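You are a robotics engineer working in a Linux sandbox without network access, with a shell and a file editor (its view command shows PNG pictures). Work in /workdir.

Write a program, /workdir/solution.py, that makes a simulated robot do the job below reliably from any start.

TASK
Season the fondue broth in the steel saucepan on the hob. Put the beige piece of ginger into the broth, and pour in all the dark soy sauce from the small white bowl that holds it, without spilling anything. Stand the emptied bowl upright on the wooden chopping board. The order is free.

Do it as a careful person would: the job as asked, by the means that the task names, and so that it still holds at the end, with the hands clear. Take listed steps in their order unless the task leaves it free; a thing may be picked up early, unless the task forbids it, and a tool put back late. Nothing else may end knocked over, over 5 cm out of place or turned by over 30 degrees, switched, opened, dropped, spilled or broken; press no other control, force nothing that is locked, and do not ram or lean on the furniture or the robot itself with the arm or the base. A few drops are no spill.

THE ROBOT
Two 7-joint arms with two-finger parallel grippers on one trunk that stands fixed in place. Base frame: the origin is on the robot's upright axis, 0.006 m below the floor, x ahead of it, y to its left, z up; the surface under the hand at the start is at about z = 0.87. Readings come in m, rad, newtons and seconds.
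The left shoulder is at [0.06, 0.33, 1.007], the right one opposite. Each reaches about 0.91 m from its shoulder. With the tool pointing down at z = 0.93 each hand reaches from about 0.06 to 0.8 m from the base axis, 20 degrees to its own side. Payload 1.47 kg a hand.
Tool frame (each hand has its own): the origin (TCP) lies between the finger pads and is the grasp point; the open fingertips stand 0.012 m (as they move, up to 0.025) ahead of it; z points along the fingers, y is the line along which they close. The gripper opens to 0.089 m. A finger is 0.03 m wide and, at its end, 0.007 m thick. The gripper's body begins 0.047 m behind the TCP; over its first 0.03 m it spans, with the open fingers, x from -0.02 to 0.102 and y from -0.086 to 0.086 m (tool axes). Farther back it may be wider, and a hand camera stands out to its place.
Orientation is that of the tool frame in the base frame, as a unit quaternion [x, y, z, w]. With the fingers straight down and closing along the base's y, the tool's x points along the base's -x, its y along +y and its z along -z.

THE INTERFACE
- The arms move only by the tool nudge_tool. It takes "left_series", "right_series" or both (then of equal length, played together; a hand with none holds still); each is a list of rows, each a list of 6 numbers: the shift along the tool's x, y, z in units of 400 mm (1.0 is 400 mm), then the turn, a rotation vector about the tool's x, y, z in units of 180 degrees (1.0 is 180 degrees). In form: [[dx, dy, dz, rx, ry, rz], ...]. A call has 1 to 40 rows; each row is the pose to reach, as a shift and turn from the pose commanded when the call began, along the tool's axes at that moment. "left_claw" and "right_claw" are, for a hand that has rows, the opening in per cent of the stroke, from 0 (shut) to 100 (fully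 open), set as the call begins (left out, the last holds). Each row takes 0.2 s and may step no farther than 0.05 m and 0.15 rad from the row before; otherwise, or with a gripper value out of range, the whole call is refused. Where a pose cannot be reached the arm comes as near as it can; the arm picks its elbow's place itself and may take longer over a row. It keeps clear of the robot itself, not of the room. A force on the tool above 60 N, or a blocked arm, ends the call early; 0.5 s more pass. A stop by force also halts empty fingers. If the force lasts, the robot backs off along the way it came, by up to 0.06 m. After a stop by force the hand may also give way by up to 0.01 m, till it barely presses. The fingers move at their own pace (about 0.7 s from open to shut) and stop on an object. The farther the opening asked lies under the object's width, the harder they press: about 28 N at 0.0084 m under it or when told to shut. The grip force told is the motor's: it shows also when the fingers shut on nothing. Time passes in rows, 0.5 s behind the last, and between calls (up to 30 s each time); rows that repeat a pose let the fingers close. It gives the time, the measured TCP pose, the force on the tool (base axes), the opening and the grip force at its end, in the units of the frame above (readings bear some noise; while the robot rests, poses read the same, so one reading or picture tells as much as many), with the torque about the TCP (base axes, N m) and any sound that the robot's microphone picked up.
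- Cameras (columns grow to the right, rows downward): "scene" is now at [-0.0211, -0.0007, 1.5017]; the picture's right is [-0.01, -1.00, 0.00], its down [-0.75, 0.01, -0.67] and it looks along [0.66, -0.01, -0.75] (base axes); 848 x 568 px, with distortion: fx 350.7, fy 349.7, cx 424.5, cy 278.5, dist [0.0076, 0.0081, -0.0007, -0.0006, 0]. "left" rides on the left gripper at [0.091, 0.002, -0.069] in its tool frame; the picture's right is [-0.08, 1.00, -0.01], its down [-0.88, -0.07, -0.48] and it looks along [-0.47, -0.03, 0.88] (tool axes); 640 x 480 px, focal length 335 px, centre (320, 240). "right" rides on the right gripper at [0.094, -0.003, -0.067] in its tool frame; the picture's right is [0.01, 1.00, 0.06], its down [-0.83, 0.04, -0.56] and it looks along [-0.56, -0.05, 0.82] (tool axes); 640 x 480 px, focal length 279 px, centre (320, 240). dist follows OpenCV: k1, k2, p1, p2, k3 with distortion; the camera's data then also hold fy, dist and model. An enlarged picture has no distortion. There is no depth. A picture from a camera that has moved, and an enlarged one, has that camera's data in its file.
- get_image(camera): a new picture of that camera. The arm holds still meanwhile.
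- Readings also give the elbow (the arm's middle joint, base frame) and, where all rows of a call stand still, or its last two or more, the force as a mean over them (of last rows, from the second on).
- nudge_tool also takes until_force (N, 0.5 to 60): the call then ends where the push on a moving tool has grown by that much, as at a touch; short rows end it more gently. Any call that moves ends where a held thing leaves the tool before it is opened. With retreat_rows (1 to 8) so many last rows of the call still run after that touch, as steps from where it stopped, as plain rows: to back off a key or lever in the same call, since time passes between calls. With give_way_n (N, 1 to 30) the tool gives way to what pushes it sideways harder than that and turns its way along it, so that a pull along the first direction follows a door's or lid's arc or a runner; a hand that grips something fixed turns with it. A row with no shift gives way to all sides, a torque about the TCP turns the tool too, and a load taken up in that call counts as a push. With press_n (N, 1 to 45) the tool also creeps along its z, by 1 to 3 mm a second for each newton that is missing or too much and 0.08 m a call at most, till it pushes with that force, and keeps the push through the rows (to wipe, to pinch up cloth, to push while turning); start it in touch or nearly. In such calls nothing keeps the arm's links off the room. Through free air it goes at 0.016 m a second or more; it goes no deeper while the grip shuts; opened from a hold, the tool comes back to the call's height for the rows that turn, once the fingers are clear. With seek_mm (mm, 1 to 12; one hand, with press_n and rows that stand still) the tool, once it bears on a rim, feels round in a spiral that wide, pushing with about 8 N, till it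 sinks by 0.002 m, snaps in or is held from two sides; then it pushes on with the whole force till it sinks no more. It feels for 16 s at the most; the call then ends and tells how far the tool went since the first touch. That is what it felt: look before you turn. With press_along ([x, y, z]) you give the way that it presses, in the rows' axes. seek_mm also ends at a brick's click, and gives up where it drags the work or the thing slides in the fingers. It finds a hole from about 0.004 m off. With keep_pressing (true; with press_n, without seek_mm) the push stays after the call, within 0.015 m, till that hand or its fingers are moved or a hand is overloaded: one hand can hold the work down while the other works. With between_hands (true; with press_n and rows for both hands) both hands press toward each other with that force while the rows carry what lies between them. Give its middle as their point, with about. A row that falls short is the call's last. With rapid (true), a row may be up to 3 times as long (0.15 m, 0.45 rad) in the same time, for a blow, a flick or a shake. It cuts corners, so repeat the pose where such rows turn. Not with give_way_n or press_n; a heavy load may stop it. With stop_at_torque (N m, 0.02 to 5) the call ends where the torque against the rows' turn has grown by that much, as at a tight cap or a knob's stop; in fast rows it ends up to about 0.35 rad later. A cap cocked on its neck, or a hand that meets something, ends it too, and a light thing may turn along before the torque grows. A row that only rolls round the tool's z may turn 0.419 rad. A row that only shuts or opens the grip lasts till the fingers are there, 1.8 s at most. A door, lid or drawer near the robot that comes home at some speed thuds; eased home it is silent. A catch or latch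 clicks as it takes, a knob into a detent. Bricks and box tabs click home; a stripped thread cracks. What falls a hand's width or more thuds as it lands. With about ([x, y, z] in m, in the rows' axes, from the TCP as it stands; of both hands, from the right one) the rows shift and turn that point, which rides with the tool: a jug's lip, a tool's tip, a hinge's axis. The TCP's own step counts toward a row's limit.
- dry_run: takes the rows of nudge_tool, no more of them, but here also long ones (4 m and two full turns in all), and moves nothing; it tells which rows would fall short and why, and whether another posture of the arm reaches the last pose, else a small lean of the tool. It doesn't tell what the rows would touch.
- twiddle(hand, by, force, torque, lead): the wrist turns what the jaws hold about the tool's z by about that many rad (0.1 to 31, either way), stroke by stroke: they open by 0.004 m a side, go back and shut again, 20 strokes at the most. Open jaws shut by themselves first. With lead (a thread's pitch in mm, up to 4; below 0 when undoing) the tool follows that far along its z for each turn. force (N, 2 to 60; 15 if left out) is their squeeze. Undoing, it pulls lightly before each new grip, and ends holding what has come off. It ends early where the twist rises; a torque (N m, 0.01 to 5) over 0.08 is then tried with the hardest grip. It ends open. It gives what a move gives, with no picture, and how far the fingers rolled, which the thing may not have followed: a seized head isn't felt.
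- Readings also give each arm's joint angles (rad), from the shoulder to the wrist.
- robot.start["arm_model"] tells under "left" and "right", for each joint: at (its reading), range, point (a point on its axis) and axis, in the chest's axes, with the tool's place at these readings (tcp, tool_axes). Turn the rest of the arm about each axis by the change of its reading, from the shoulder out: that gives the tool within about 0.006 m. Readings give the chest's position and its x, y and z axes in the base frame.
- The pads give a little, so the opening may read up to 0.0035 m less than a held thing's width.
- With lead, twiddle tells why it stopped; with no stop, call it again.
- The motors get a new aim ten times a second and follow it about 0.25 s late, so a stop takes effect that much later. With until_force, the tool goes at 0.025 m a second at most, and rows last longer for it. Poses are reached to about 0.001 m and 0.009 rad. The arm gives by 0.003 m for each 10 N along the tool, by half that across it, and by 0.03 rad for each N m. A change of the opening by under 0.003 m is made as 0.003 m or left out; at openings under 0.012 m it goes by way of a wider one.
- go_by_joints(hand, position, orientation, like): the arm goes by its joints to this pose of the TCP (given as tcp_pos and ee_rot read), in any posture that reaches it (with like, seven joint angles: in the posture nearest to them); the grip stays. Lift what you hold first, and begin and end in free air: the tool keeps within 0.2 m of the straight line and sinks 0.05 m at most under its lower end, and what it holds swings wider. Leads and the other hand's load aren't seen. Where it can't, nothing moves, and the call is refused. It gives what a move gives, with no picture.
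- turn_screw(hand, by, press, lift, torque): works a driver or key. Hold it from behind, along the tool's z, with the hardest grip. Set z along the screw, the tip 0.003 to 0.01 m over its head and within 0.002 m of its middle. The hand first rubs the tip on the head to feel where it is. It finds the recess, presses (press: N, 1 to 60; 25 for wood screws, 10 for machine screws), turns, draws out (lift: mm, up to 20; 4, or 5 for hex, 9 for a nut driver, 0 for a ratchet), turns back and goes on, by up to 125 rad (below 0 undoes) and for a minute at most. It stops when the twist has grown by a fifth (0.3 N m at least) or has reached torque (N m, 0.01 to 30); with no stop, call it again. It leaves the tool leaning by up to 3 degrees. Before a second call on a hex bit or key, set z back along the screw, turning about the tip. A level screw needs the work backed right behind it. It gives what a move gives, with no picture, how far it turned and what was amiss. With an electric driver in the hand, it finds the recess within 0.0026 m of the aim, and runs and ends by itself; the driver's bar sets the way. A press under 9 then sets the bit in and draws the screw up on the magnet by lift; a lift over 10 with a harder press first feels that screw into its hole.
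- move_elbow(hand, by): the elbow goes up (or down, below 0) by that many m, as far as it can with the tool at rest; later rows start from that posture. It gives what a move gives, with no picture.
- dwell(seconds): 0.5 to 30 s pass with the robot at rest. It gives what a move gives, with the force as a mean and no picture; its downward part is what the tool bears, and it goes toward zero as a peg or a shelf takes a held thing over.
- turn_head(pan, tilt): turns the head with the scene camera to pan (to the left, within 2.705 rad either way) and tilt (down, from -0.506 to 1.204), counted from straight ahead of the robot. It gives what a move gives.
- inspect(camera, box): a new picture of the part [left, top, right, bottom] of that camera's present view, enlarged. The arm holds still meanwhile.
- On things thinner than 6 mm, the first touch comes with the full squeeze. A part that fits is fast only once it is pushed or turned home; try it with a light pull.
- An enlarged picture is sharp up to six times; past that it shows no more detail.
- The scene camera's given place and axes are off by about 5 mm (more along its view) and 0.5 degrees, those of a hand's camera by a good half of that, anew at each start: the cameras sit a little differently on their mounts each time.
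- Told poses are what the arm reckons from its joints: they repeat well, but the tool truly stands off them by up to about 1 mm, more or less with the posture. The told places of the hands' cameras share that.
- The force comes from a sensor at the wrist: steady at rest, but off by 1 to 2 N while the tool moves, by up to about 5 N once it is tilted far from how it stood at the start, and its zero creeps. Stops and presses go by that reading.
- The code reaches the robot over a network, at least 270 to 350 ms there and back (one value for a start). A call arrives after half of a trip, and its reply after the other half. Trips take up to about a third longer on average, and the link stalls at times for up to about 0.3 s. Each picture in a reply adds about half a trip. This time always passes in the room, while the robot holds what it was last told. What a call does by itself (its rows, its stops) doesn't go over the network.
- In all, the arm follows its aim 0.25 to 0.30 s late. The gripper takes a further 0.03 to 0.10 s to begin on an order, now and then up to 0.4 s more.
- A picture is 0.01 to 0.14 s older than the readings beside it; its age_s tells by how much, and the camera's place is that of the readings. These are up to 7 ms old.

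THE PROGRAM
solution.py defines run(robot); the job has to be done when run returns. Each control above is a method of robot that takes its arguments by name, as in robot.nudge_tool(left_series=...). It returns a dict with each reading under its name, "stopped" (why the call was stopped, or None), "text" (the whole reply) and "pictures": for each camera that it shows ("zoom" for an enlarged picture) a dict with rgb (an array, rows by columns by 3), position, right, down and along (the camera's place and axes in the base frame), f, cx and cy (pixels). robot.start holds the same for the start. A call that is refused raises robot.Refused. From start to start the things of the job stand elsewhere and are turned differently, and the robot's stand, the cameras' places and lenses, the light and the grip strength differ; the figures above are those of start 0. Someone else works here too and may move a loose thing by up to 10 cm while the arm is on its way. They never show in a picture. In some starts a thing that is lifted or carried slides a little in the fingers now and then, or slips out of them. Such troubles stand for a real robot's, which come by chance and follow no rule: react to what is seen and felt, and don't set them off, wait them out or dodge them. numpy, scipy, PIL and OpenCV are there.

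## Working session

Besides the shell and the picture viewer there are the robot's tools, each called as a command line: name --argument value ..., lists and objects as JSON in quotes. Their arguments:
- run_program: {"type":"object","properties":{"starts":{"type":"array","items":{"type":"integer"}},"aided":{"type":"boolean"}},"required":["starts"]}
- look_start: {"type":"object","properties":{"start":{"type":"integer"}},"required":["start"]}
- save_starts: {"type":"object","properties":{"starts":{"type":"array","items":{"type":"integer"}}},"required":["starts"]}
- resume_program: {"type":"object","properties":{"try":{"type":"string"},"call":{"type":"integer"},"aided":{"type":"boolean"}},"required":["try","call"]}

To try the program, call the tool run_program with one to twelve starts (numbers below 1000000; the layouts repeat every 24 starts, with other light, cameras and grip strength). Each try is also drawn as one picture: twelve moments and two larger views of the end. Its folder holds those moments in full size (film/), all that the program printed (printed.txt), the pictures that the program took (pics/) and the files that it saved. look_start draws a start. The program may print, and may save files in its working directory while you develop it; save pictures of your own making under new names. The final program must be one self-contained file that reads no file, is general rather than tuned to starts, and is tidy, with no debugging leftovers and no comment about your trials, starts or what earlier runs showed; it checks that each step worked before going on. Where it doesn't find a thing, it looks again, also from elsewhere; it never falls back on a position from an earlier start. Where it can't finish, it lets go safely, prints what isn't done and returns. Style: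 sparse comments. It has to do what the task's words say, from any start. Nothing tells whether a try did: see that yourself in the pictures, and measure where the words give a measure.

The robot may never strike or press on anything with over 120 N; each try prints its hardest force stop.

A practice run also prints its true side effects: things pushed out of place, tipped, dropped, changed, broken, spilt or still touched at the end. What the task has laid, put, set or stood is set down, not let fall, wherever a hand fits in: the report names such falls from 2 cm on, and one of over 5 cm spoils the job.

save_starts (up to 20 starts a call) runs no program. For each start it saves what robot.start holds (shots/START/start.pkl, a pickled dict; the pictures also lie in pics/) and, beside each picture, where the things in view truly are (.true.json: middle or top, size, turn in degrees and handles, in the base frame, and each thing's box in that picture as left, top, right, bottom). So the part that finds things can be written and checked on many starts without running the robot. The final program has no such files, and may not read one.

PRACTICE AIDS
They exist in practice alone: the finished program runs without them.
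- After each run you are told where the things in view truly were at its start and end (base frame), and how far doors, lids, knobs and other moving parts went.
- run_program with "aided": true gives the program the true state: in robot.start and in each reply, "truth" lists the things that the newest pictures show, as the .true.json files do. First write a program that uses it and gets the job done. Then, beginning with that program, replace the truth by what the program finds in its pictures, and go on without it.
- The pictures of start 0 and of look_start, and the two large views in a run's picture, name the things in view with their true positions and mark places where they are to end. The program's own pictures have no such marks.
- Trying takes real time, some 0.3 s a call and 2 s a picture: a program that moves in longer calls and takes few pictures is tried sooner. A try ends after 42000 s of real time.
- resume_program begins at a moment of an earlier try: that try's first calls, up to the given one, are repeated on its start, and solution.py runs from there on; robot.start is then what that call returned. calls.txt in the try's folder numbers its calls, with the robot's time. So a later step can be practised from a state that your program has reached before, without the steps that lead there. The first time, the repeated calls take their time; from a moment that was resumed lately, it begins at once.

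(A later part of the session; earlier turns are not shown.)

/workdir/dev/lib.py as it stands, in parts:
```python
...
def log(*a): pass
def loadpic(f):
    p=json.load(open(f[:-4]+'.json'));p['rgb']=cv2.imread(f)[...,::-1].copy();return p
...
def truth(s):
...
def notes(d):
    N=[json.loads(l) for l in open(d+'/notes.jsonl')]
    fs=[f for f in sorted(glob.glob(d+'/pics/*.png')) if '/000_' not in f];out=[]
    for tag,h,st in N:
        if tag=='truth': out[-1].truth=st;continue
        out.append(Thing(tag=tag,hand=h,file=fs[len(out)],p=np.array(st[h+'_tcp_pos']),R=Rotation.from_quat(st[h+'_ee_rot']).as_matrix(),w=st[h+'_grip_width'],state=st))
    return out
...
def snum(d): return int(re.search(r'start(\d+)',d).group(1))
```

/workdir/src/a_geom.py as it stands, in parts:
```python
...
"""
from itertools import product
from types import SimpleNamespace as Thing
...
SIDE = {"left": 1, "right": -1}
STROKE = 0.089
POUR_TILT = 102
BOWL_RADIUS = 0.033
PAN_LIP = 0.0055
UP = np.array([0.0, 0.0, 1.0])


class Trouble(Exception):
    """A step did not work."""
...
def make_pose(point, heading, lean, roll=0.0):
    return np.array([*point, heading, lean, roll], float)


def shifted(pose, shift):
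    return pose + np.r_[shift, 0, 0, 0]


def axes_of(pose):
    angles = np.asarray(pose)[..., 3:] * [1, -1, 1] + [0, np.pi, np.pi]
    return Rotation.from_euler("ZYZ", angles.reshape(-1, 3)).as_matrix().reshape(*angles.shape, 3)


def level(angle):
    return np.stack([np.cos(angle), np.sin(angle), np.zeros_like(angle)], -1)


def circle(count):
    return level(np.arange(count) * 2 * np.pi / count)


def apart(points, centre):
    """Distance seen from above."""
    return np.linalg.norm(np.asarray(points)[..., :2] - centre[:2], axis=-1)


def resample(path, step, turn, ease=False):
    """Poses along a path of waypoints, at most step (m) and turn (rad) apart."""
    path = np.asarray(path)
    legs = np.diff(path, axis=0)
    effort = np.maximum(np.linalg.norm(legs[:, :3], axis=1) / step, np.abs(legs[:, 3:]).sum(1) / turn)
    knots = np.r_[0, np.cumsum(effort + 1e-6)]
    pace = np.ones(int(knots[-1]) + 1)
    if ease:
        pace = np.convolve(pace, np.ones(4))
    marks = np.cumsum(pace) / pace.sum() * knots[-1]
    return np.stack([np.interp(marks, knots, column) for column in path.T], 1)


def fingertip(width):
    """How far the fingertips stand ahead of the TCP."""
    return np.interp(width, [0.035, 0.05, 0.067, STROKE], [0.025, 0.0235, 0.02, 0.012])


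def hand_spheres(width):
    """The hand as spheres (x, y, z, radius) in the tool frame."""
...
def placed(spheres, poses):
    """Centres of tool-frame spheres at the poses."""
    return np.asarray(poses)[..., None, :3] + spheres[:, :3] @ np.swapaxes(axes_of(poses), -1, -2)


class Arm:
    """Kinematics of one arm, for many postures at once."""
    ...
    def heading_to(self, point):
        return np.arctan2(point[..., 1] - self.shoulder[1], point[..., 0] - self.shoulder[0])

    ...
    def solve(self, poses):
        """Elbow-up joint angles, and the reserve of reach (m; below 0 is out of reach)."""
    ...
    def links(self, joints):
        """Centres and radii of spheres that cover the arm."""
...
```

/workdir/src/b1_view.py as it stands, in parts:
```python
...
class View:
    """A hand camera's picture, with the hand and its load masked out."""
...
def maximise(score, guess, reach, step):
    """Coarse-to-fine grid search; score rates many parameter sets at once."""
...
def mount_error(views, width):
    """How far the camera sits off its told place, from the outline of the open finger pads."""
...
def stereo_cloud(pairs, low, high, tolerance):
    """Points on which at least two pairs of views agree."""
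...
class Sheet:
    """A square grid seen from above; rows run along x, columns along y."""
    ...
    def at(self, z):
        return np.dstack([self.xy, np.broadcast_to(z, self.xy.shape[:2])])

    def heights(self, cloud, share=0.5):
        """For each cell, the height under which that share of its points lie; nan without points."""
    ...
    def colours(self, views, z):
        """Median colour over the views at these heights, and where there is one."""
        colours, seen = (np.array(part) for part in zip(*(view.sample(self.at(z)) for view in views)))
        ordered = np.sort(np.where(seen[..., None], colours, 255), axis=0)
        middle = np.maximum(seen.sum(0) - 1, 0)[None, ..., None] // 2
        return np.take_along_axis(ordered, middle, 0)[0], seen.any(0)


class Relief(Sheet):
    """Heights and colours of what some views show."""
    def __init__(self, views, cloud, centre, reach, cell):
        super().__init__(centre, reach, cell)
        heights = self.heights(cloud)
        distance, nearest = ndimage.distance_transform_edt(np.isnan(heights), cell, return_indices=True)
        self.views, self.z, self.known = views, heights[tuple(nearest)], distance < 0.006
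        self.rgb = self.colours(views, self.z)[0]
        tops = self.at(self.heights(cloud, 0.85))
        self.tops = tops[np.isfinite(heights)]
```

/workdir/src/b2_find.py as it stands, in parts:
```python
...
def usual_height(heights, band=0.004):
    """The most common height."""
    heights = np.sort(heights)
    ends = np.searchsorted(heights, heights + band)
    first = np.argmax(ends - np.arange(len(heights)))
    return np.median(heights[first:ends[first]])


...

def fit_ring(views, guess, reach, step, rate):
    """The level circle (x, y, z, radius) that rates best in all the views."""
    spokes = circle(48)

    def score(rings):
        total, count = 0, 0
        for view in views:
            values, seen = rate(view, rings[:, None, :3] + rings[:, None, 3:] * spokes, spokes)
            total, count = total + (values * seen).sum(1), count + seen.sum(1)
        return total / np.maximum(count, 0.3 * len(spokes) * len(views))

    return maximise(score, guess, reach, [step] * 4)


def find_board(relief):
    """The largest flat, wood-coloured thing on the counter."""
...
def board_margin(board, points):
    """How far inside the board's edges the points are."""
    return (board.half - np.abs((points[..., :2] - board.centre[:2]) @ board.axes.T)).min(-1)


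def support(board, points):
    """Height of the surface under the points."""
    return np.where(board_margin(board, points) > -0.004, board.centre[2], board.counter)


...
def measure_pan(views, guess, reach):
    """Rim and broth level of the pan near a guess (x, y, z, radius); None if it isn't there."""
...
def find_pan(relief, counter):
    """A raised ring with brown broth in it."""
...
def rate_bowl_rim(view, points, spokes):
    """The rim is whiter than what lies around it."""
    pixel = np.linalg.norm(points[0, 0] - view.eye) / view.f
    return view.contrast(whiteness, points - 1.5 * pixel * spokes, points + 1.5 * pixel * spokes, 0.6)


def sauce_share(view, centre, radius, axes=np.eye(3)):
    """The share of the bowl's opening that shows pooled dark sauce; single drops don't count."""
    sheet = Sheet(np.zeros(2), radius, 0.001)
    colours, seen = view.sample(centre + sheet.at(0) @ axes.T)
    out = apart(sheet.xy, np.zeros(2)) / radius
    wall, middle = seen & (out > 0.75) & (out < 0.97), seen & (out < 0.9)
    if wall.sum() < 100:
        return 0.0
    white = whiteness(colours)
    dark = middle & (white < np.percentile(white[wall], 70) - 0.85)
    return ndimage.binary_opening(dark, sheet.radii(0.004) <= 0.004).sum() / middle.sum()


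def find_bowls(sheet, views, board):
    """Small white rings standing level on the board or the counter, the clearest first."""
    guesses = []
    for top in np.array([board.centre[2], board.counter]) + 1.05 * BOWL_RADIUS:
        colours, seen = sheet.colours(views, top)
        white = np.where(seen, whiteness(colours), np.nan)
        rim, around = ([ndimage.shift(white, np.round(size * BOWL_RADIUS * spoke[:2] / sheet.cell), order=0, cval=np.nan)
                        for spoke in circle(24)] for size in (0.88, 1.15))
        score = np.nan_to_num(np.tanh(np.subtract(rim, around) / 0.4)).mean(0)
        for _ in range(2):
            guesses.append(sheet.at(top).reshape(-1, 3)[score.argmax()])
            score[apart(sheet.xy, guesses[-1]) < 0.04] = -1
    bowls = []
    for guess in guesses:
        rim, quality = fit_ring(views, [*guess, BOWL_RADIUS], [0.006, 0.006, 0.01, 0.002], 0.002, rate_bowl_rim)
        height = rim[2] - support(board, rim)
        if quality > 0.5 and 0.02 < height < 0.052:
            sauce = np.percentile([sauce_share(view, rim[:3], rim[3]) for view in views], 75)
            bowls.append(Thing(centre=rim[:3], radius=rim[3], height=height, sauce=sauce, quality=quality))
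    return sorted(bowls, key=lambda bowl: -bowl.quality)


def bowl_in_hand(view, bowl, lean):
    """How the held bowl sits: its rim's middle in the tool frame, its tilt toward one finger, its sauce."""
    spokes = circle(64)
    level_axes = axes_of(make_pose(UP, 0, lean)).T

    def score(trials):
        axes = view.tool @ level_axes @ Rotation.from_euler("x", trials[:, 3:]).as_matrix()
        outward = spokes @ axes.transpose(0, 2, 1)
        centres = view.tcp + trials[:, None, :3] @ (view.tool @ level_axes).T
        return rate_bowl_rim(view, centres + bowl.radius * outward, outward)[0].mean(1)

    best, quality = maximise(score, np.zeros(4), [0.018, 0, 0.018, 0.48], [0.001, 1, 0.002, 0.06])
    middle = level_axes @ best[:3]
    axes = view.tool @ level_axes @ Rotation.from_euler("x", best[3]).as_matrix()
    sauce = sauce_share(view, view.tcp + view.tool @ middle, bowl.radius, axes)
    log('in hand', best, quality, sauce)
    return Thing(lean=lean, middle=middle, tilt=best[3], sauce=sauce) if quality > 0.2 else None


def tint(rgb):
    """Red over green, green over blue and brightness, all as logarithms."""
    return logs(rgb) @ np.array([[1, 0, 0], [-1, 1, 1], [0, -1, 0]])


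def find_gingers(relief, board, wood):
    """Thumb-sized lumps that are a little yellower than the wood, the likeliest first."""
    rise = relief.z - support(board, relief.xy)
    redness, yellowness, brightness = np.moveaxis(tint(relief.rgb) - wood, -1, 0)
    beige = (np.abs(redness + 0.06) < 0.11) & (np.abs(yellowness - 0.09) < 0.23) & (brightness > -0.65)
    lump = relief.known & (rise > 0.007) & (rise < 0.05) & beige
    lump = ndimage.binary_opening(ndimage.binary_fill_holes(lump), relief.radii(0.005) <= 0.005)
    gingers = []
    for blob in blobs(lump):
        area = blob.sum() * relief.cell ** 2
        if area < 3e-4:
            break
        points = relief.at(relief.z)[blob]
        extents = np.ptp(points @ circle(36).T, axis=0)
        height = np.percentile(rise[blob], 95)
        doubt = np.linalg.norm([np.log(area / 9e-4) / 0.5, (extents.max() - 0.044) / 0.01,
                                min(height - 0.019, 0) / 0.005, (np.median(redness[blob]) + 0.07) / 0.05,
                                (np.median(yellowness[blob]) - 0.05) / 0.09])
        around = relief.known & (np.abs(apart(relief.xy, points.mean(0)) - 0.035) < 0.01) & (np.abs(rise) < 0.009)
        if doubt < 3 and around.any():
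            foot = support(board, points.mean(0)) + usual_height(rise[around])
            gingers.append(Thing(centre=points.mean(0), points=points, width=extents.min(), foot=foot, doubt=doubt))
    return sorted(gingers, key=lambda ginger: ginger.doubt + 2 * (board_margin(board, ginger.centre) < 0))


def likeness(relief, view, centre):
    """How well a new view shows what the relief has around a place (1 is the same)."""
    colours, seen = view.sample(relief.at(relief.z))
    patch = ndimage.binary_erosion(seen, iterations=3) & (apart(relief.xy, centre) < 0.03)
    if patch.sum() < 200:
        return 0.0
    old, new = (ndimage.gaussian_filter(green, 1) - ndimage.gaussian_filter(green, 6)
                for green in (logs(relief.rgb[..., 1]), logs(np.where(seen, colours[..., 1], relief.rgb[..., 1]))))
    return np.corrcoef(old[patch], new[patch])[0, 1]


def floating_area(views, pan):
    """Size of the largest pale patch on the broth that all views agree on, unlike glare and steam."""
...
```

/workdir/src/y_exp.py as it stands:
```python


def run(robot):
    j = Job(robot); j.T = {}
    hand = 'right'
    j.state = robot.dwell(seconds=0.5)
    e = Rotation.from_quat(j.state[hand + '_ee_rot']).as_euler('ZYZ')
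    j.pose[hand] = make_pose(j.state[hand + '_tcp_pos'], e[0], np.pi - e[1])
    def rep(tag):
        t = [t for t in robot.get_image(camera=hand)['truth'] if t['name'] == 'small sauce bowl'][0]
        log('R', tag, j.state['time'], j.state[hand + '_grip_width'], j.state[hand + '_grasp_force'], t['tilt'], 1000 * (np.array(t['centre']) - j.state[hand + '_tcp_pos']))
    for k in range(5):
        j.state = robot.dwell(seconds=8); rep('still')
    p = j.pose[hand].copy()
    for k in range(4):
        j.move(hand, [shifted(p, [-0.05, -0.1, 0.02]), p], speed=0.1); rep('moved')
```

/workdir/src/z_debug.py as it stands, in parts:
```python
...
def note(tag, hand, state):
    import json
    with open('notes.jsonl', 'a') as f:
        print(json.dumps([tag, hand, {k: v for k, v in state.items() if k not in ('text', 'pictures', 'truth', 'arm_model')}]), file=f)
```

View /workdir/dev/v.png

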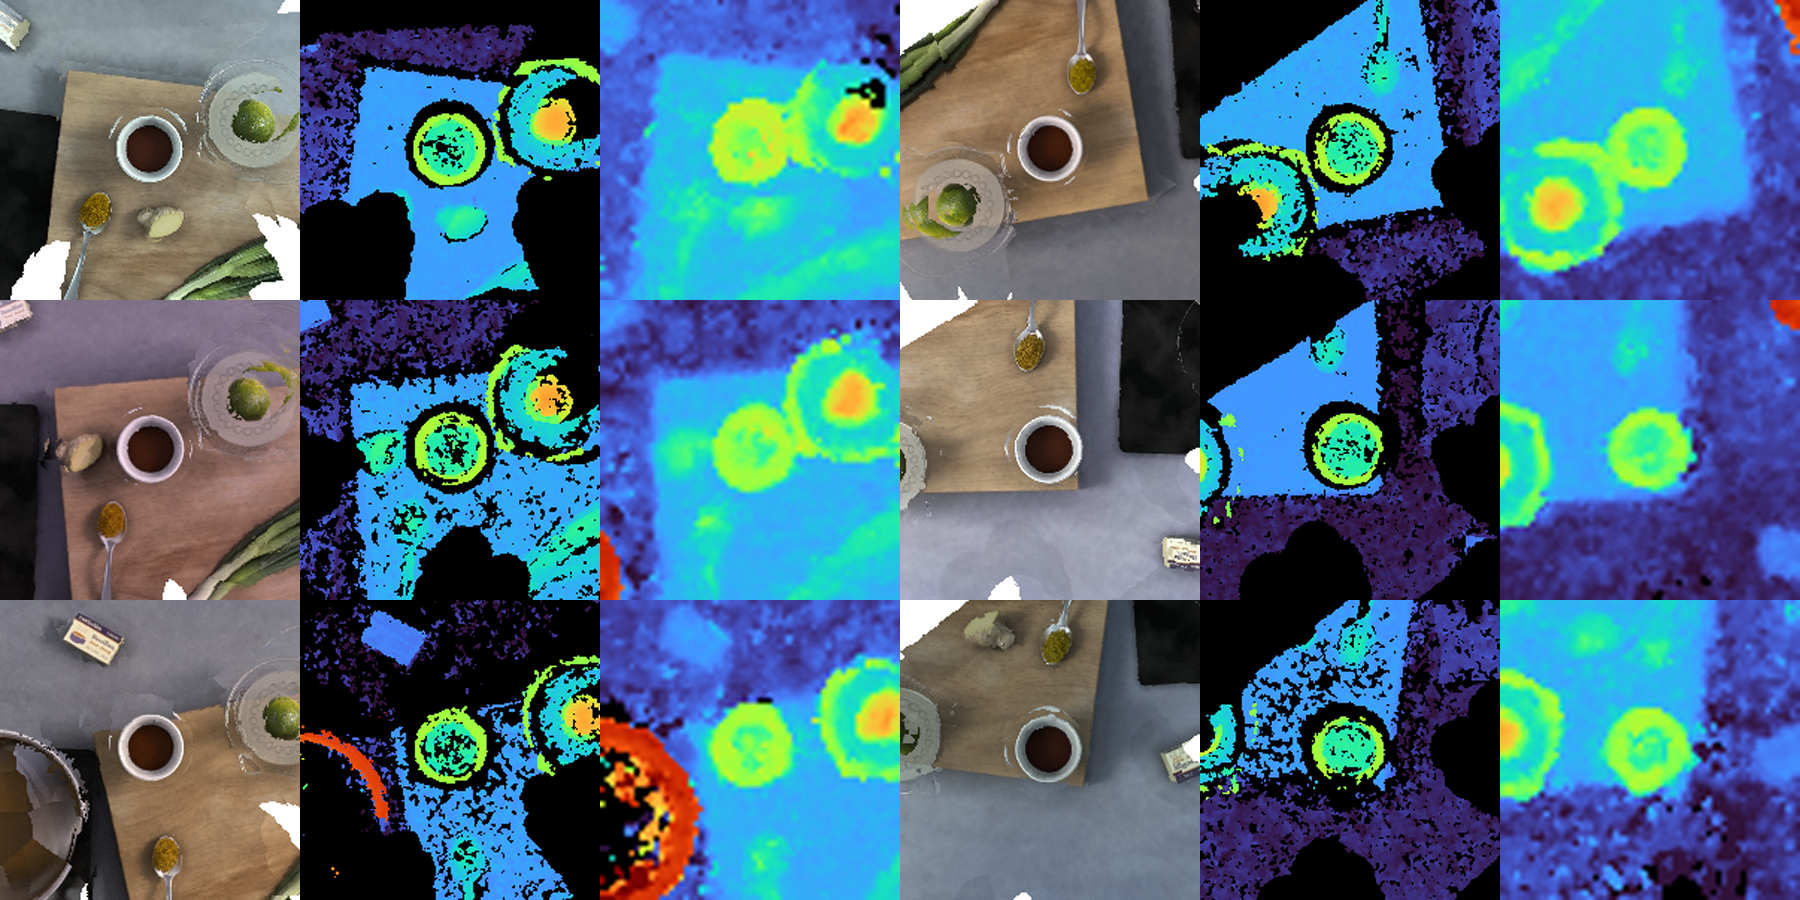

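```bash
cd /workdir && mkdir -p old && cp -r src old/src1 && mv src/x_aided.py src/y_exp.py old/ && python - <<'E'
import re
def sub(f,a,b):
    s=open(f).read();assert s.count(a)==1,(f,a,s.count(a));open(f,'w').write(s.replace(a,b))
f='src/a_geom.py'
sub(f,'from itertools import product','from itertools import cycle, product')
sub(f,'POUR_TILT = 102\n','')
sub(f,'UP = np.array([0.0, 0.0, 1.0])\n','OUT_OF_REACH = 20\nUP = np.array([0.0, 0.0, 1.0])\n')
sub(f,'''def resample(path, step, turn, ease=False):
    """Poses along a path of waypoints, at most step (m) and turn (rad) apart."""''','''def resample(path, step, turn):
    """Poses along a path of waypoints, at most step (m) and turn (rad) apart, easing in and out."""''')
sub(f,'''    pace = np.ones(int(knots[-1]) + 1)
    if ease:
        pace = np.convolve(pace, np.ones(4))
''','''    pace = np.convolve(np.ones(int(knots[-1]) + 1), np.ones(4))
''')
f='src/b1_view.py'
sub(f,'''        self.rgb = self.colours(views, self.z)[0]
        tops = self.at(self.heights(cloud, 0.85))
        self.tops = tops[np.isfinite(heights)]''','''        self.rgb, seen = self.colours(views, self.z)
        self.known = seen & (distance < 0.006)
        self.tops = self.at(self.heights(cloud, 0.75))[np.isfinite(heights)]''')
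sub(f,'self.views, self.z, self.known = views, heights[tuple(nearest)], distance < 0.006','self.views, self.z = views, heights[tuple(nearest)]')
f='src/b2_find.py'
sub(f,'''def support(board, points):
    """Height of the surface under the points."""
    return np.where(board_margin(board, points) > -0.004,''','''def support(board, points, slack=0.004):
    """Height of the surface under the points."""
    return np.where(board_margin(board, points) > -slack,''')
sub(f,'np.percentile(white[wall], 70) - 0.85)','np.percentile(white[wall], 70) - 1.15)')
sub(f,'''def find_bowls(sheet, views, board):
    """Small white rings standing level on the board or the counter, the clearest first."""
    guesses = []''','''def find_bowls(sheet, board):
    """Small white rings standing level on the board or the counter, the clearest first."""
    views, guesses = sheet.views, []''')
E
cat > src/c_plan.py <<'E'


# ---------------------------------------------------------------- planning

def shortfall(value, wanted):
    """0 where a margin is as wanted, 1 where it is gone, more beyond."""
    return np.maximum(1 - value / wanted, 0) ** 2


def cheapest(options):
    return min(options, key=lambda option: option.cost)


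def pan_distance(points, pan):
    """Distance to the pan's wall and to the broth in it."""
    out = apart(points, pan.centre) - pan.radius
    wall = np.hypot(np.maximum(np.abs(out) - 0.004, 0), np.maximum(points[..., 2] - pan.centre[2], 0))
    return np.where(out < 0, np.minimum(wall, points[..., 2] - pan.broth + 0.02), wall)


def bowl_spheres(bowl, lean):
    """The bowl as spheres in the frame of a tool that holds it across the rim."""
    centres = np.vstack([circle(12) * (bowl.radius - 0.005) - 0.003 * UP,
                         circle(12) * 0.6 * bowl.radius - (bowl.height - 0.01) * UP, -0.008 * UP])
    return np.c_[centres @ axes_of(make_pose(UP, 0, lean)), [0.008] * 24 + [0.018]]


def pouring_path(bowl, pan, lean, slant, heading, inset, tilt):
    """Poses that tip the bowl over a lip, slant off straight ahead, kept above one spot in the pan."""
    tilts = np.linspace(0, tilt, 15)
    upright = axes_of(make_pose(UP, 0, lean))
    gravity = (np.sin(tilts)[:, None] * level(slant) - np.cos(tilts)[:, None] * UP) @ upright
    path = np.zeros((len(tilts), 6))
    path[:, 3] = heading
    path[:, 4] = np.arccos(gravity[:, 2])
    path[:, 5] = np.arctan2(gravity[:, 1], -gravity[:, 0])
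    lip = bowl.radius * level(slant) @ upright
    path[:, :3] = pan.centre - inset * level(heading) - axes_of(path) @ lip
    # Whatever is not well inside the rim has to stay above it, and so above the pan's handle.
    spheres = np.vstack([hand_spheres(2 * bowl.radius), bowl_spheres(bowl, lean)])
    centres = placed(spheres, path)
    inside = pan.radius - 0.02 - apart(centres, pan.centre) - spheres[:, 3]
    floor = pan.centre[2] + 0.02 - np.clip(inside, 0, 0.02)
    rise = np.maximum((floor + spheres[:, 3] - centres[..., 2]).max(1), 0.008)
    rise[0] = max(rise[0], bowl.height + 0.03)
    path[:, 2] += rise
    return path


def descent(pose, height):
    return [shifted(pose, rise * UP) for rise in np.linspace(height, 0, 4)]


def finger_depth(width, lean):
    """How far the fingertips reach below the TCP."""
    return fingertip(width) * np.cos(lean) + 0.015 * np.sin(lean)


def best_grasp(grasps):
    """Weighs each grasp with what it costs onward, at the pan; if that is too much, the thing is passed on."""
    passing = min(grasp.onward for grasp in grasps) + 2.5
    best = min(grasps, key=lambda grasp: 2 * grasp.cost + min(grasp.onward, passing))
    best.direct = best.onward < passing
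    log('grasp', best.hand.name, best.path[-1], best.cost, best.onward, best.direct)
    if max(best.cost, passing) > OUT_OF_REACH:
        raise Trouble("the work is out of reach")
    return best


class Planner:
    """Keeps a map of the room, and chooses poses within reach that keep clear of it."""

    def __init__(self, board, pan, tops):
        self.board, self.pan = board, pan
        self.chart(tops)

    def chart(self, tops):
        raised = tops[:, 2] > support(self.board, tops, 0.02) + 0.009
        self.tops = tops[raised & (tops[:, 0] > 0.25) & (apart(tops, self.pan.centre) > self.pan.radius + 0.025)]
        columns = np.vstack([self.tops - drop * UP for drop in np.arange(0, 0.3, 0.015)])
        self.obstacles = cKDTree(columns[columns[:, 2] > self.board.counter])

    def redraw(self, relief):
        """Takes over what a close look shows; tall things are beyond its range."""
        covered = cKDTree(relief.xy[relief.known]).query(self.tops[:, :2], distance_upper_bound=0.003)[0] < 1
        tall = self.tops[:, 2] > self.board.centre[2] + 0.08
        self.chart(np.vstack([self.tops[tall | ~covered], relief.tops]))

    def erase(self, points, reach):
        self.chart(self.tops[cKDTree(np.atleast_2d(points)[:, :2]).query(self.tops[:, :2])[0] > reach])

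    def gap(self, centres, radii):
        things = np.minimum(self.obstacles.query(centres, distance_upper_bound=0.14)[0], 0.14)
        board = np.hypot(np.minimum(board_margin(self.board, centres), 0),
                         np.maximum(centres[..., 2] - self.board.centre[2] + 0.006, 0))
        return (np.min([things, board, pan_distance(centres, self.pan)], axis=0) - radii).min(-1)

    def best(self, hand, options, spheres, margin):
        """The least risky of the options (extra cost, path); a risk of 1 means a touch."""
        extras, paths = (np.array(part) for part in zip(*options))
        poses = paths.reshape(-1, 6)
        joints, reserve = hand.arm.solve(poses)
        risks = [0.5 * shortfall(reserve, 0.04) + np.where(reserve < 0.006, OUT_OF_REACH + 1 - 100 * reserve, 0),
                 2 * shortfall(self.gap(*hand.arm.links(joints)), 0.04),
                 shortfall(self.gap(placed(spheres, poses), spheres[:, 3]), margin)]
        for pose in hand.mishaps:
            risks.append(1.5 * (np.abs(poses - pose) < [0.02, 0.02, 0.02, 0.3, 0.3, 0.3]).all(1))
        costs = extras + sum(risk.reshape(paths.shape[:2]).max(1) for risk in risks)
        return Thing(hand=hand, cost=costs.min(), path=paths[costs.argmin()])

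    def route(self, hand, goal):
        """Waypoints up, across and down, no higher than needed."""
        ends = np.array([hand.pose, goal])
        lowest = max(ends[:, 2].min(), min(ends[:, 2].max(), self.pan.centre[2] + 0.06))
        options = []
        for lift, pull in product([0, 0.02, 0.04, 0.07, 0.1, 0.14, 0.19, 0.25, 0.32], (0, 0.6)):
            rises = np.maximum(lowest + lift - ends[:, 2:3], 0)
            up, over = ends + np.c_[rises * (UP - pull * level(hand.arm.heading_to(ends))), np.zeros((2, 3))]
            options.append((lift + 0.1 * pull, [(ends[0] + up) / 2, *np.linspace(up, over, 16), (over + goal) / 2]))
        way = self.best(hand, options, hand.spheres(), 0.025)
        log('  route', way.cost, way.path[1], way.path[-2])
        return [way.path[1], way.path[-2], goal]

    def lookouts(self, hand, place):
        """Three poses, a little apart, from which the camera sees a place past the hand and its load."""
        ahead = hand.arm.heading_to(place)
        leans, back = ([hand.load.lean], 0.13) if hand.load else ([hand.pitch, 0.85], 0)
        options = []
        for lean, turn, rise, short in product(leans, (-0.8, -0.4, 0, 0.4, 0.8), (0, 0.03, 0.07), (0, 0.04)):
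            along, across = level(ahead + turn + np.array([0, np.pi / 2]))
            pose = make_pose([*place[:2], self.board.centre[2] + 0.225 + rise], ahead + turn, lean)
            pose = shifted(pose, -axes_of(pose) @ hand.camera - (back + short) * along)
            extra = 0.5 * (lean - leans[0]) + 0.1 * turn ** 2 + 4 * (rise + short)
            options.append((extra, [shifted(pose, step) for step in (0.025 * across, -0.025 * across, -0.045 * along)]))
        return self.best(hand, options, hand.spheres(STROKE), 0.025)

    def pour(self, hand, bowl, lean, tilt=1.8):
        ahead = hand.arm.heading_to(self.pan.centre)
        options = []
        for slant, turn, inset in product((-0.63, -0.45, 0.45, 0.63), np.linspace(-0.52, 0.52, 5), (0, 0.015, 0.03)):
            extra = 0.5 * abs(slant) + 0.2 * turn ** 2 + 300 * inset ** 2
            options.append((extra, pouring_path(bowl, self.pan, lean, slant, ahead + turn, inset, tilt)))
        return self.best(hand, options, hand_spheres(2 * bowl.radius), 0.015)

    def dip(self, hand, width):
        """A way down into the pan that ends with the fingertips just over the broth."""
        pan = self.pan
        ahead = hand.arm.heading_to(pan.centre)
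        options = []
        for lean, turn, inset in product(np.linspace(0.18, 0.93, 6), np.linspace(-0.9, 0.9, 5), np.linspace(0, 0.036, 4)):
            point = pan.centre - inset * level(ahead + turn)
            point[2] = pan.broth + 0.009 + finger_depth(width, lean)
            extra = 0.2 * lean ** 2 + 0.1 * turn ** 2 + inset
            options.append((extra, descent(make_pose(point, ahead + turn, lean), pan.centre[2] + 0.065 - point[2])))
        return self.best(hand, options, hand_spheres(width + 0.015), 0.02)

    def reach_down(self, hand, point, lean, opening):
        ahead = hand.arm.heading_to(point)
        options = [(0.15 * turn ** 2, descent(make_pose(point, ahead + turn, lean), 0.06))
                   for turn in np.linspace(-1.05, 1.05, 17)]
        return self.best(hand, options, hand_spheres(opening), 0.012)

    def bowl_grasp(self, hands, bowl, to_pour):
        grasps = []
        for hand, lean in product(hands, (0.65, 0.8, 0.95, 1.05)):
            grasp = self.reach_down(hand, bowl.centre, lean, STROKE)
            grasp.onward = (lean - 0.95) ** 2 + (self.pour(hand, bowl, lean).cost if to_pour else 0)
            grasps.append(grasp)
        return best_grasp(grasps)

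    def ginger_grasp(self, hands, ginger):
        grasps = []
        for hand in hands:
            onward = self.dip(hand, ginger.width).cost
            for turn in np.radians(np.arange(-110, 111, 10)):
                heading = hand.arm.heading_to(ginger.centre) + turn
                across = level(heading + np.pi / 2)
                extent = (ginger.points - ginger.centre) @ across
                width, middle = np.ptp(extent), ginger.centre + across * (extent.max() + extent.min()) / 2
                opening = min(width + 0.022, STROKE)
                options = []
                for lean in (0, 0.2, 0.4, 0.6):
                    middle[2] = ginger.foot + 0.005 + finger_depth(width, lean)
                    pose = make_pose(middle - 0.012 * np.sin(lean) * level(heading), heading, lean)
                    options.append((50 * (width - ginger.width) + lean ** 2 + 0.03 * turn ** 2, descent(pose, 0.05)))
                grasp = self.best(hand, options, hand_spheres(opening), 0.008)
                grasp.width, grasp.opening, grasp.onward = width, opening, onward
                grasps.append(grasp)
        return best_grasp(grasps)

    def free_spot(self, hand, near):
        """A way down with the hand's load to a clear spot of the board, well inside its edges."""
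        load = hand.load
        spots = Sheet(self.board.centre, 0.25, 0.01).at(self.board.centre[2] + load.height).reshape(-1, 3)
        room = np.minimum(cKDTree(self.tops[:, :2]).query(spots[:, :2])[0], 1) - BOWL_RADIUS
        costs = 2 * shortfall(room, 0.03) + 2 * shortfall(board_margin(self.board, spots) - 0.03, 0.04)
        costs += 3 * apart(spots, near)
        ways = []
        for _ in range(12):
            spot = spots[costs.argmin()]
            ways.append(self.reach_down(hand, spot, load.lean, load.opening))
            ways[-1].cost += costs.min()
            costs[apart(spots, spot) < 0.025] = np.inf
        return cheapest(ways)
E
cat > src/d_job.py <<'E'


# ---------------------------------------------------------------- the robot

class Hand:
    """One arm with its gripper and camera."""

    def __init__(self, robot, name):
        self.robot, self.name, self.state = robot, name, robot.start
        self.arm = Arm(robot.start, name)
        picture = robot.start["pictures"][name]
        self.camera = (picture["position"] - self.tcp) @ self.tool
        self.pitch = np.arccos(picture["along"] @ self.tool[:, 2])
        self.rest = make_pose([0.34, 0.42 * SIDE[name], 1.28], 0.3 * SIDE[name], 0.42)
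        self.pose = self.load = self.mount_error = self.wood = None
        self.mishaps = []

    @property
    def tcp(self):
        return np.array(self.state[self.name + "_tcp_pos"])

    @property
    def tool(self):
        return Rotation.from_quat(self.state[self.name + "_ee_rot"]).as_matrix()

    @property
    def width(self):
        return self.state[self.name + "_grip_width"]

    @property
    def holding(self):
        return self.load is not None and self.width > self.load.least_width

    def spheres(self, opening=None):
        if self.load:
            return np.vstack([hand_spheres(self.width), self.load.spheres])
        return hand_spheres(opening or self.width)

    def unfold(self):
        """Brings the camera on top, in the posture that the planner reckons with."""
        for y in (0.25, 0.34, 0.42):
            pose = make_pose([0.36, y * SIDE[self.name], 1.3], 0, 0.42)
            try:
                self.state = self.robot.go_by_joints(
                    hand=self.name, position=pose[:3].tolist(), like=self.arm.solve(pose[None])[0][0].tolist(),
                    orientation=Rotation.from_matrix(axes_of(pose)).as_quat().tolist())
            except self.robot.Refused:
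                continue
            if not self.state["stopped"]:
                self.pose = pose
                return
        raise Trouble(f"the {self.name} arm can't take its working posture")

    def play(self, path, speed=0.2, spin=0.65, opening=None, **options):
        """Follows waypoints; returns why the move ended early, or None."""
        poses = resample([self.pose, *path], 0.2 * speed, 0.2 * spin)
        if opening is not None:
            options[self.name + "_claw"] = float(np.clip(100 * opening / STROKE, 0, 100))
        for part in np.array_split(poses, (len(poses) + 39) // 40):
            turns = Rotation.from_matrix(self.tool.T @ axes_of(part)).as_rotvec()
            options[self.name + "_series"] = np.c_[(part[:, :3] - self.tcp) @ self.tool / 0.4, turns / np.pi].tolist()
            self.state = self.robot.nudge_tool(**options)
            misses = (np.linalg.norm(poses[:, :3] - self.tcp, axis=1)
                      + 0.1 * Rotation.from_matrix(self.tool.T @ axes_of(poses)).magnitude())
            reached = np.linalg.norm(part[-1, :3] - self.tcp) < 0.008 and misses.min() < 0.012
            log('  move', self.name, part[-1], len(part), 'err', 1000 * (self.tcp - part[-1, :3]), 'w', self.width, self.state[self.name + '_force'], self.state['stopped'], reached, self.state['time'])
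            if self.state["stopped"] or not reached:
                self.pose = np.r_[self.tcp, poses[misses.argmin(), 3:]]
                return self.state["stopped"] or "the arm fell short"
            self.pose = part[-1]
        return None

    def move(self, path, **options):
        stopped = self.play(path, **options)
        if self.load and not self.holding:
            raise Trouble(f"the {self.load.name} slipped out")
        if stopped:
            self.mishaps.append(self.pose)
            raise Trouble(stopped)

    def grip(self, opening):
        self.play([self.pose], opening=opening)

    def rise(self):
        self.play([shifted(self.pose, 0.06 * UP)], speed=0.08)

    def let_go(self):
        self.grip(self.load.opening)
        self.load = None
        self.rise()

    def shot(self):
        note('shot', self.name, self.state)
        return self.robot.get_image(camera=self.name)["pictures"][self.name], self.tcp, self.tool

    def view(self, masked=True):
        return View(*self.shot(), self.spheres() if masked else np.zeros((0, 4)), self.mount_error)

    def scan(self, lane):
        """Views from high above, along a zigzag."""
        shots = []
        for x, y in zip(np.linspace(0.32, 0.62, 6), cycle([lane, lane - 0.04])):
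            self.move([make_pose([x, y * SIDE[self.name], 1.3], 0, self.pitch)], opening=STROKE)
            shots.append((*self.shot(), self.spheres()))
        self.move([self.rest])
        if self.mount_error is None:
            self.mount_error = mount_error([View(*shot, np.zeros(3)) for shot in shots], self.width)
        return [View(*shot, self.mount_error) for shot in shots]


class Job:
    def __init__(self, robot):
        self.robot = robot
        self.hands = [Hand(robot, name) for name in SIDE]
        self.lanes = cycle([0.25, 0.36, 0.16])
        self.plan = None
        self.leads = {"bowl": [], "ginger": []}
        self.left_at = {}
        self.tipped = self.dipped = False
        self.done = set()

    # Looking

    def retire(self, hands):
        for hand in hands:
            if hand.pose is None:
                hand.unfold()
            if not np.allclose(hand.pose, hand.rest):
                hand.move(self.plan.route(hand, hand.rest) if self.plan else [hand.rest])

    def travel(self, hand, goal, opening=None):
        self.retire(other for other in self.hands if other is not hand)
        hand.move(self.plan.route(hand, goal), speed=0.1 if hand.load else 0.2, opening=opening)

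    def survey(self):
        self.retire(self.hands)
        lane = next(self.lanes)
        scans = [hand.scan(lane) for hand in self.hands]
        cloud = stereo_cloud([pair for views in scans for pair in zip(views, views[1:])], 0.75, 1.17, 0.005)
        relief = Relief(sum(scans, []), cloud, [0.6, 0], 0.7, 0.005)
        board = find_board(relief)
        pan = board and find_pan(relief, board.counter)
        if not pan:
            raise Trouble("the saucepan isn't seen" if board else "the board isn't seen")
        self.plan = Planner(board, pan, relief.tops)
        bowls, gingers = [], []
        for hand, views in zip(self.hands, scans):
            relief = Relief(views, cloud, board.centre, 0.45, 0.0025)
            bowls += self.sauce_bowls(relief)
            gingers += self.gingers(hand, relief)
        self.leads = {"bowl": distinct(bowls), "ginger": distinct(gingers)}
        log('survey', board, pan, [h.mount_error for h in self.hands], self.leads['bowl'], [(g.centre, g.doubt) for g in gingers])

    def lead(self, name):
        """The likeliest place of a thing that hasn't been tried yet."""
        if not self.leads[name]:
            self.survey()
        if not self.leads[name]:
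            raise Trouble(f"the {name} isn't seen")
        return self.leads[name].pop(0)

    def look(self, hand, place):
        views = []
        for pose in self.plan.lookouts(hand, place).path:
            self.travel(hand, pose, None if hand.load else STROKE)
            views.append(hand.view())
        top = self.plan.board.centre[2]
        cloud = stereo_cloud([(views[i], views[i - 1]) for i in range(3)], top - 0.04, top + 0.09, 0.0015)
        relief = Relief(views, cloud, place, 0.15, 0.0015)
        self.plan.redraw(relief)
        keep('relief', relief, self.plan)
        return relief

    def sauce_bowls(self, relief):
        """Bowls with sauce in them, or near where the hand left the sauce bowl."""
        log('bowls', find_bowls(relief, self.plan.board))
        return [bowl for bowl in find_bowls(relief, self.plan.board)
                if bowl.sauce > 0.2 and not self.tipped
                or "bowl" in self.left_at and apart(bowl.centre, self.left_at["bowl"]) < 0.13]

    def gingers(self, hand, relief):
        board = self.plan.board
        bare = relief.known & (board_margin(board, relief.xy) > 0.01) & (np.abs(relief.z - board.centre[2]) < 0.005)
        if hand.wood is None and bare.sum() * relief.cell ** 2 > 0.003:
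            hand.wood = np.median(tint(relief.rgb[bare]), axis=0)
        return [] if hand.wood is None else find_gingers(relief, board, hand.wood)

    def confirm(self, name, place, found):
        """The thing as a close look shows it, if it is at the place."""
        if found and apart(found[0].centre, place) < 0.03:
            self.leads[name] = found[:1]
            return found[0]
        self.leads[name][:0] = found[:1]
        raise Trouble(f"the {name} isn't where it was expected")

    def see_bowl(self, hand, place):
        bowl = self.confirm("bowl", place, self.sauce_bowls(self.look(hand, place)))
        if bowl.sauce > 0.1:
            self.tipped = False
            self.done.discard(POUR)
        if self.tipped and board_margin(self.plan.board, bowl.centre) > 0.025:
            self.done.add(STAND)
        return bowl

    def hover_over_pan(self, hand, choose):
        """Goes above the pan and checks its place there; returns the path chosen for it."""
        for _ in range(4):
            old = self.plan.pan
            self.travel(hand, choose().path[0])
            pan = measure_pan([hand.view()], [*old.centre, old.radius], [0.11, 0.11, 0.003, 0])
            if not pan:
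                self.leads = {name: [] for name in self.leads}
                break
            self.plan.pan = pan
            way = choose()
            log('way', way.cost, way.path[0], way.path[-1])
            if way.cost > OUT_OF_REACH:
                break
            if apart(pan.centre, old.centre) < 0.015:
                self.travel(hand, way.path[0])
                return way.path
        raise Trouble("the saucepan isn't where it was expected")

    # Handling

    def pick_up(self, grasp, load, squeeze):
        hand = grasp.hand
        hand.grip(squeeze)
        hand.load, load.lean, load.origin = load, grasp.path[-1, 4], grasp.path
        self.left_at[load.name] = hand.tcp
        if not hand.holding or hand.width > load.opening - 0.008:
            hand.mishaps.append(hand.pose)
            hand.let_go()
            raise Trouble(f"the fingers missed the {load.name}")
        hand.move(grasp.path[:1], speed=0.06)

    def lower_load(self, hand, path):
        """Lowers the load till it touches; returns how far above the path's end that was."""
        self.travel(hand, path[0])
        hand.play([shifted(path[-1], -0.012 * UP)], speed=0.02, until_force=4)
        self.left_at[hand.load.name] = hand.tcp
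        return hand.tcp[2] - path[-1, 2]

    def set_down(self, hand, near):
        name = hand.load.name
        for _ in range(4):
            spot = self.plan.free_spot(hand, near).path[-1, :3]
            self.look(hand, spot)
            way = self.plan.free_spot(hand, near)
            log('spot', spot, way.path[-1], way.cost)
            if apart(way.path[-1], spot) > 0.04:
                continue
            if self.lower_load(hand, way.path) < 0.016 or not hand.holding:
                hand.let_go()
                return self.left_at[name]
            hand.mishaps.append(hand.pose)
            hand.rise()
        raise Trouble(f"there is no free spot for the {name}")

    def pour(self, hand, bowl):
        lean = hand.load.lean
        for tilt in (1.8, 2.05):
            path = self.hover_over_pan(hand, lambda: self.plan.pour(hand, bowl, lean, tilt))
            self.tipped = True
            try:
                hand.move(path[:5], spin=0.5)
                hand.move(path[5:12], spin=0.25)
                hand.move(path[12:], spin=0.4)
                self.robot.dwell(seconds=2.5)
            finally:
                hand.play(path[np.abs(path - hand.pose).sum(1).argmin()::-1])
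            if not hand.holding:
                raise Trouble("the bowl slipped out")
            if sauce_in_hand(hand.view(masked=False), bowl, lean) < 0.04:
                if bowl.sauce > 0.1:
                    self.done.add(POUR)
                return

    def handle_bowl(self):
        lead = self.lead("bowl")
        self.plan.erase(lead.centre, lead.radius + 0.014)
        bowl = self.see_bowl(self.plan.bowl_grasp(self.hands, lead, not self.tipped).hand, lead.centre)
        if STAND in self.done:
            return
        self.plan.erase(bowl.centre, bowl.radius + 0.008)
        grasp = self.plan.bowl_grasp(self.hands, bowl, not self.tipped)
        hand = grasp.hand
        self.travel(hand, grasp.path[0], STROKE)
        check_bowl(hand.view(), bowl)
        hand.move(grasp.path[-1:], speed=0.03, until_force=5)
        check_bowl(hand.view(), bowl)
        squeeze = 2 * bowl.radius - 0.011
        self.pick_up(grasp, Thing(name="bowl", spheres=bowl_spheres(bowl, grasp.path[-1, 4]), height=bowl.height,
                                  opening=STROKE, least_width=squeeze + 0.001), squeeze)
        if grasp.direct and not self.tipped:
            self.pour(hand, bowl)
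        bowl.centre = self.set_down(hand, bowl.centre if grasp.direct else BETWEEN_ARMS)
        self.see_bowl(hand, bowl.centre)

    def check_broth(self, hand):
        """Looks into the pan from two places for the floating ginger."""
        views = []
        for step in (0, 0.02):
            pose = self.plan.dip(hand, 0.04).path[0]
            self.travel(hand, shifted(pose, step * (UP - level(pose[3]))), STROKE)
            views.append(hand.view())
        log('floating', floating_area(views, self.plan.pan))
        if floating_area(views, self.plan.pan) > 2e-4:
            self.done.add(GINGER)

    def handle_ginger(self):
        if "ginger" in self.left_at and apart(self.left_at["ginger"], self.plan.pan.centre) < self.plan.pan.radius + 0.02:
            self.check_broth(cheapest(self.plan.dip(hand, 0.04) for hand in self.hands).hand)
            if GINGER in self.done or self.dipped:
                return
        lead = self.lead("ginger")
        self.plan.erase(lead.points, 0.01)
        hand = self.plan.ginger_grasp(self.hands, lead).hand
        relief = self.look(hand, lead.centre)
        log('gingers', [(g.centre, g.doubt, g.width, g.foot) for g in self.gingers(hand, relief)])
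        ginger = self.confirm("ginger", lead.centre, [g for g in self.gingers(hand, relief) if g.doubt < 2.4])
        self.plan.erase(ginger.points, 0.006)
        grasp = self.plan.ginger_grasp(self.hands, ginger)
        hand = grasp.hand
        self.travel(hand, grasp.path[0], grasp.opening)
        ginger.rechecked = True
        like = likeness(relief, hand.view(), ginger.centre)
        log('like', like)
        if like < 0.35 and not (lead.rechecked and apart(lead.centre, ginger.centre) < 0.004):
            raise Trouble("the ginger may have moved")
        hand.move(grasp.path[-1:], speed=0.03, until_force=5)
        self.pick_up(grasp, Thing(name="ginger", spheres=np.array([[-0.012, 0, 0.016, 0.016], [0.012, 0, 0.016, 0.016]]),
                                  height=grasp.path[-1, 2] - ginger.foot, opening=grasp.opening, least_width=0.012), 0)
        if not grasp.direct:
            self.set_down(hand, BETWEEN_ARMS)
            self.leads["ginger"] = []
            return
        path = self.hover_over_pan(hand, lambda: self.plan.dip(hand, hand.width))
        hand.move(path[-1:], speed=0.03, until_force=6)
        hand.grip(hand.width + 0.015)
        hand.load, self.left_at["ginger"], self.dipped = None, hand.tcp, True
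        hand.move(path[:1], speed=0.08)
        self.check_broth(hand)

    # The whole job

    def recover(self):
        """Frees the hands after a step went wrong."""
        for hand in self.hands:
            if hand.holding:
                hand.rise()
                self.lower_load(hand, hand.load.origin)
            if hand.load:
                self.left_at[hand.load.name] = hand.tcp
                hand.let_go()
            elif self.plan and hand.tcp[2] < self.plan.pan.centre[2]:
                hand.rise()

    def attempt(self, step):
        try:
            self.recover()
            step()
            return True
        except (Trouble, self.robot.Refused) as trouble:
            print(f"A step failed: {trouble}")
            log('TROUBLE', trouble)
            return False

    def run(self):
        for goal, step in ((STAND, self.handle_bowl), (GINGER, self.handle_ginger)):
            for _ in range(9):
                if goal not in self.done:
                    self.attempt(step)
        if not any(self.attempt(lambda: self.retire(self.hands)) for _ in range(3)):
            print("Not done: clear the hands")
        for goal in (POUR, STAND, GINGER):
            print("Done:" if goal in self.done else "Not done:", goal)


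def run(robot):
    Job(robot).run()
E
python - <<'E'
def sub(f,a,b):
    s=open(f).read();assert s.count(a)==1,(f,a,s.count(a));open(f,'w').write(s.replace(a,b))
sub('/workdir/src/a_geom.py','UP = np.array([0.0, 0.0, 1.0])\n','''UP = np.array([0.0, 0.0, 1.0])
BETWEEN_ARMS = np.array([0.45, 0.0])
POUR, STAND, GINGER = "pour in the soy sauce", "stand the bowl on the board", "put the ginger into the broth"
''')
f='/workdir/src/b2_find.py'
s=open(f).read()
a=s.index('def bowl_in_hand');b=s.index('def tint')
s=s[:a]+'''def check_bowl(view, bowl):
    rim, quality = fit_ring([view], [*bowl.centre, bowl.radius], [0.016, 0.016, 0.004, 0], 0.001, rate_bowl_rim)
    log('check bowl', rim[:3] - bowl.centre, quality)
    if quality < 0.4 or apart(rim, bowl.centre) > 0.006:
        raise Trouble("the bowl may have moved")


def sauce_in_hand(view, bowl, lean):
    """The sauce share of the held bowl, which may have slid or tilted toward one finger."""
    spokes = circle(64)
    upright = view.tool @ axes_of(make_pose(UP, 0, lean)).T

    def score(trials):
        outward = spokes @ (upright @ Rotation.from_euler("x", trials[:, 3:]).as_matrix()).transpose(0, 2, 1)
        centres = view.tcp + trials[:, None, :3] @ upright.T
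        return rate_bowl_rim(view, centres + bowl.radius * outward, outward)[0].mean(1)

    best, quality = maximise(score, np.zeros(4), [0.018, 0, 0.018, 0.48], [0.001, 1, 0.002, 0.06])
    axes = upright @ Rotation.from_euler("x", best[3]).as_matrix()
    log('in hand', best, quality, sauce_share(view, view.tcp + upright @ best[:3], bowl.radius, axes))
    return sauce_share(view, view.tcp + upright @ best[:3], bowl.radius, axes)


'''+s[b:]
open(f,'w').write(s)
sub(f,'''def fit_ring(''','''def distinct(things):
    """The likeliest first, without second sightings."""
    things = sorted(things, key=lambda thing: thing.rank)
    return [thing for i, thing in enumerate(things) if all(apart(thing.centre, seen.centre) > 0.02 for seen in things[:i])]


def fit_ring(''')
sub(f,'''sauce=sauce, quality=quality))
    return sorted(bowls, key=lambda bowl: -bowl.quality)''','''sauce=sauce, rank=-quality))
    return distinct(bowls)''')
sub(f,'''            foot = support(board, points.mean(0)) + usual_height(rise[around])
            gingers.append(Thing(centre=points.mean(0), points=points, width=extents.min(), foot=foot, doubt=doubt))
    return sorted(gingers, key=lambda ginger: ginger.doubt + 2 * (board_margin(board, ginger.centre) < 0))''','''            gingers.append(Thing(centre=centre, points=points, width=extents.min(), doubt=doubt, rechecked=False,
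                                 foot=support(board, centre) + usual_height(rise[around]),
                                 rank=doubt + 2 * (board_margin(board, centre) < 0)))
    return distinct(gingers)''')
sub(f,'apart(relief.xy, points.mean(0))','apart(relief.xy, centre)')
sub(f,'''        extents = np.ptp(points @ circle(36).T, axis=0)''','''        centre, extents = points.mean(0), np.ptp(points @ circle(36).T, axis=0)''')
open('/workdir/src/z_debug.py','a').write('''KEPT = []
def keep(tag, relief, plan):
    KEPT.append(tag)
    top = plan.board.centre[2]
    h = cv2.applyColorMap(np.clip((relief.z - top + 0.025) / 0.115 * 255, 0, 255).astype('u1'), cv2.COLORMAP_TURBO) * relief.known[..., None]
    m = relief.rgb[..., ::-1].copy()
    c = np.round((plan.tops[:, :2] - relief.corner) / relief.cell).astype(int)
    c = c[((c >= 0) & (c < relief.size)).all(1)]
    m[c[:, 0], c[:, 1]] = (0, 0, 255)
    cv2.imwrite(f'{tag}{len(KEPT)}.png', np.hstack([a[::-1, ::-1] for a in (relief.rgb[..., ::-1], h.astype('u1'), m)]))
''')
E
cat > dev/t12.py <<'E'
from lib import *
import lib
mm=lambda v:np.round(1000*np.asarray(v)).astype(int);Q=[]
lib.log=lambda *a:Q.append(a)
for d in sorted(glob.glob('../runs/006*')):
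    N=notes(d);T=truth(snum(d));E,c=pickle.load(open('cache/'+os.path.basename(d),'rb'))
    V=[view(n,E[n.hand]) for n in N if n.tag=='survey'];t=time.time()
    R=Relief(V,c,[0.6,0],0.7,0.005);B=find_board(R)
    o=f'{snum(d)}'
    for h,U in (('left',V[:5]),('right',V[5:])):
        R=Relief(U,c,B.centre,0.45,0.0025)
        o+=' '+h[0]+''.join(f"({mm(apart(b.centre,T['bowl']))} q{-b.rank:.2f} s{b.sauce:.2f})" for b in find_bowls(R,B))
    U=[view(n,E[n.hand]) for n in N if n.tag=='bowl'];S=Sheet(T['bowl'],0.15,0.0015);S.views=U
    bs=find_bowls(S,B);b=bs[0]
    o+=' c'+''.join(f"({mm(b.centre-T['bowl'][:3])} q{-b.rank:.2f} s{b.sauce:.2f} h{mm(b.height)})" for b in bs)
    for n in N:
        if n.tag in('prebowl','atbowl'):
            try: check_bowl(view(n,E[n.hand]),b)
            except Trouble: o+='!!!'
            o+=f' {mm(Q[-1][1])}{Q[-1][2]:.2f}'
        if n.tag in('heldbowl','emptied'):
            o+=f" {sauce_in_hand(View(loadpic(n.file),n.p,n.R,np.zeros((0,4)),E[n.hand]),b,np.arccos(-n.R[2,2])):.2f}"
    print(o)
E
cd dev && time python t12.py
```

```text
1 l(6 q0.83 s0.44) r(4 q0.85 s0.43)(549 q0.67 s0.00) c([ 1  1 -5] q0.87 s0.49 h30) [0 1 1]0.87 [ 1  2 -2]0.74 0.48 0.00
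10 l(1 q0.89 s0.50)(576 q0.71 s0.00) r(1 q0.85 s0.51) c([ 0  1 -1] q0.86 s0.52 h37) [1 0 0]0.86 [ 2  1 -4]0.80 0.50 0.00
12 l(1 q0.77 s0.43) r(4 q0.92 s0.53)(570 q0.65 s0.00) c([ 2 -1 -2] q0.92 s0.53 h34) [0 1 2]0.91 [0 1 0]0.80 0.49 0.00
13 l(5 q0.88 s0.50)(563 q0.64 s0.00) r(1 q0.78 s0.43) c([ 1  2 -3] q0.85 s0.50 h32) [1 0 1]0.85 [ 1  1 -2]0.78 0.29 0.00
17 l(1 q0.92 s0.50)(590 q0.77 s0.00) r(1 q0.89 s0.50) c([ 1  0 -3] q0.89 s0.51 h33) [0 1 1]0.89 [ 1  1 -2]0.80 0.49 0.00
18 l(3 q0.81 s0.38)(267 q0.52 s0.00) r(1 q0.93 s0.51) c([ 1 -1 -4] q0.91 s0.50 h34) [-1 -1  0]0.91 [-1 -1 -1]0.84 0.47 0.00
19 l(4 q0.94 s0.52)(496 q0.87 s0.00) r(4 q0.90 s0.47) c([ 1  0 -1] q0.91 s0.50 h34) [-2  1  0]0.92 [-2  1  0]0.86 0.54 0.00
22 l(9 q0.67 s0.32) r(1 q0.91 s0.53) c([ 1  1 -3] q0.90 s0.52 h32) [ 0 -1  3]0.90 [ 0 -1  2]0.74 0.50 0.00
24 l(1 q0.86 s0.44) r(3 q0.89 s0.48)(525 q0.62 s0.00) c([ 0  1 -1] q0.91 s0.52 h36) [ 1 -1 -1]0.91 [ 1 -2 -3]0.81 0.46 0.00
3 l(3 q0.81 s0.40) r(3 q0.93 s0.51)(509 q0.67 s0.00) c([ 1 -1  0] q0.89 s0.50 h35) [ 0 -1 -1]0.90 [ 0 -1 -3]0.84 0.49 0.00
5 l(1 q0.84 s0.45) r(5 q0.88 s0.49)(576 q0.64 s0.00) c([ 2 -1 -2] q0.91 s0.50 h32) [ 0  1 -1]0.91 [ 1  2 -3]0.75 0.49 0.00
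6 l(5 q0.88 s0.49) r(1 q0.87 s0.48)(533 q0.76 s0.00) c([ 0 -1 -6] q0.90 s0.52 h28) [0 1 1]0.89 [ 1  1 -1]0.81 0.49 0.00
real	0m35.852s
user	0m35.687s
sys	0m0.854s
```

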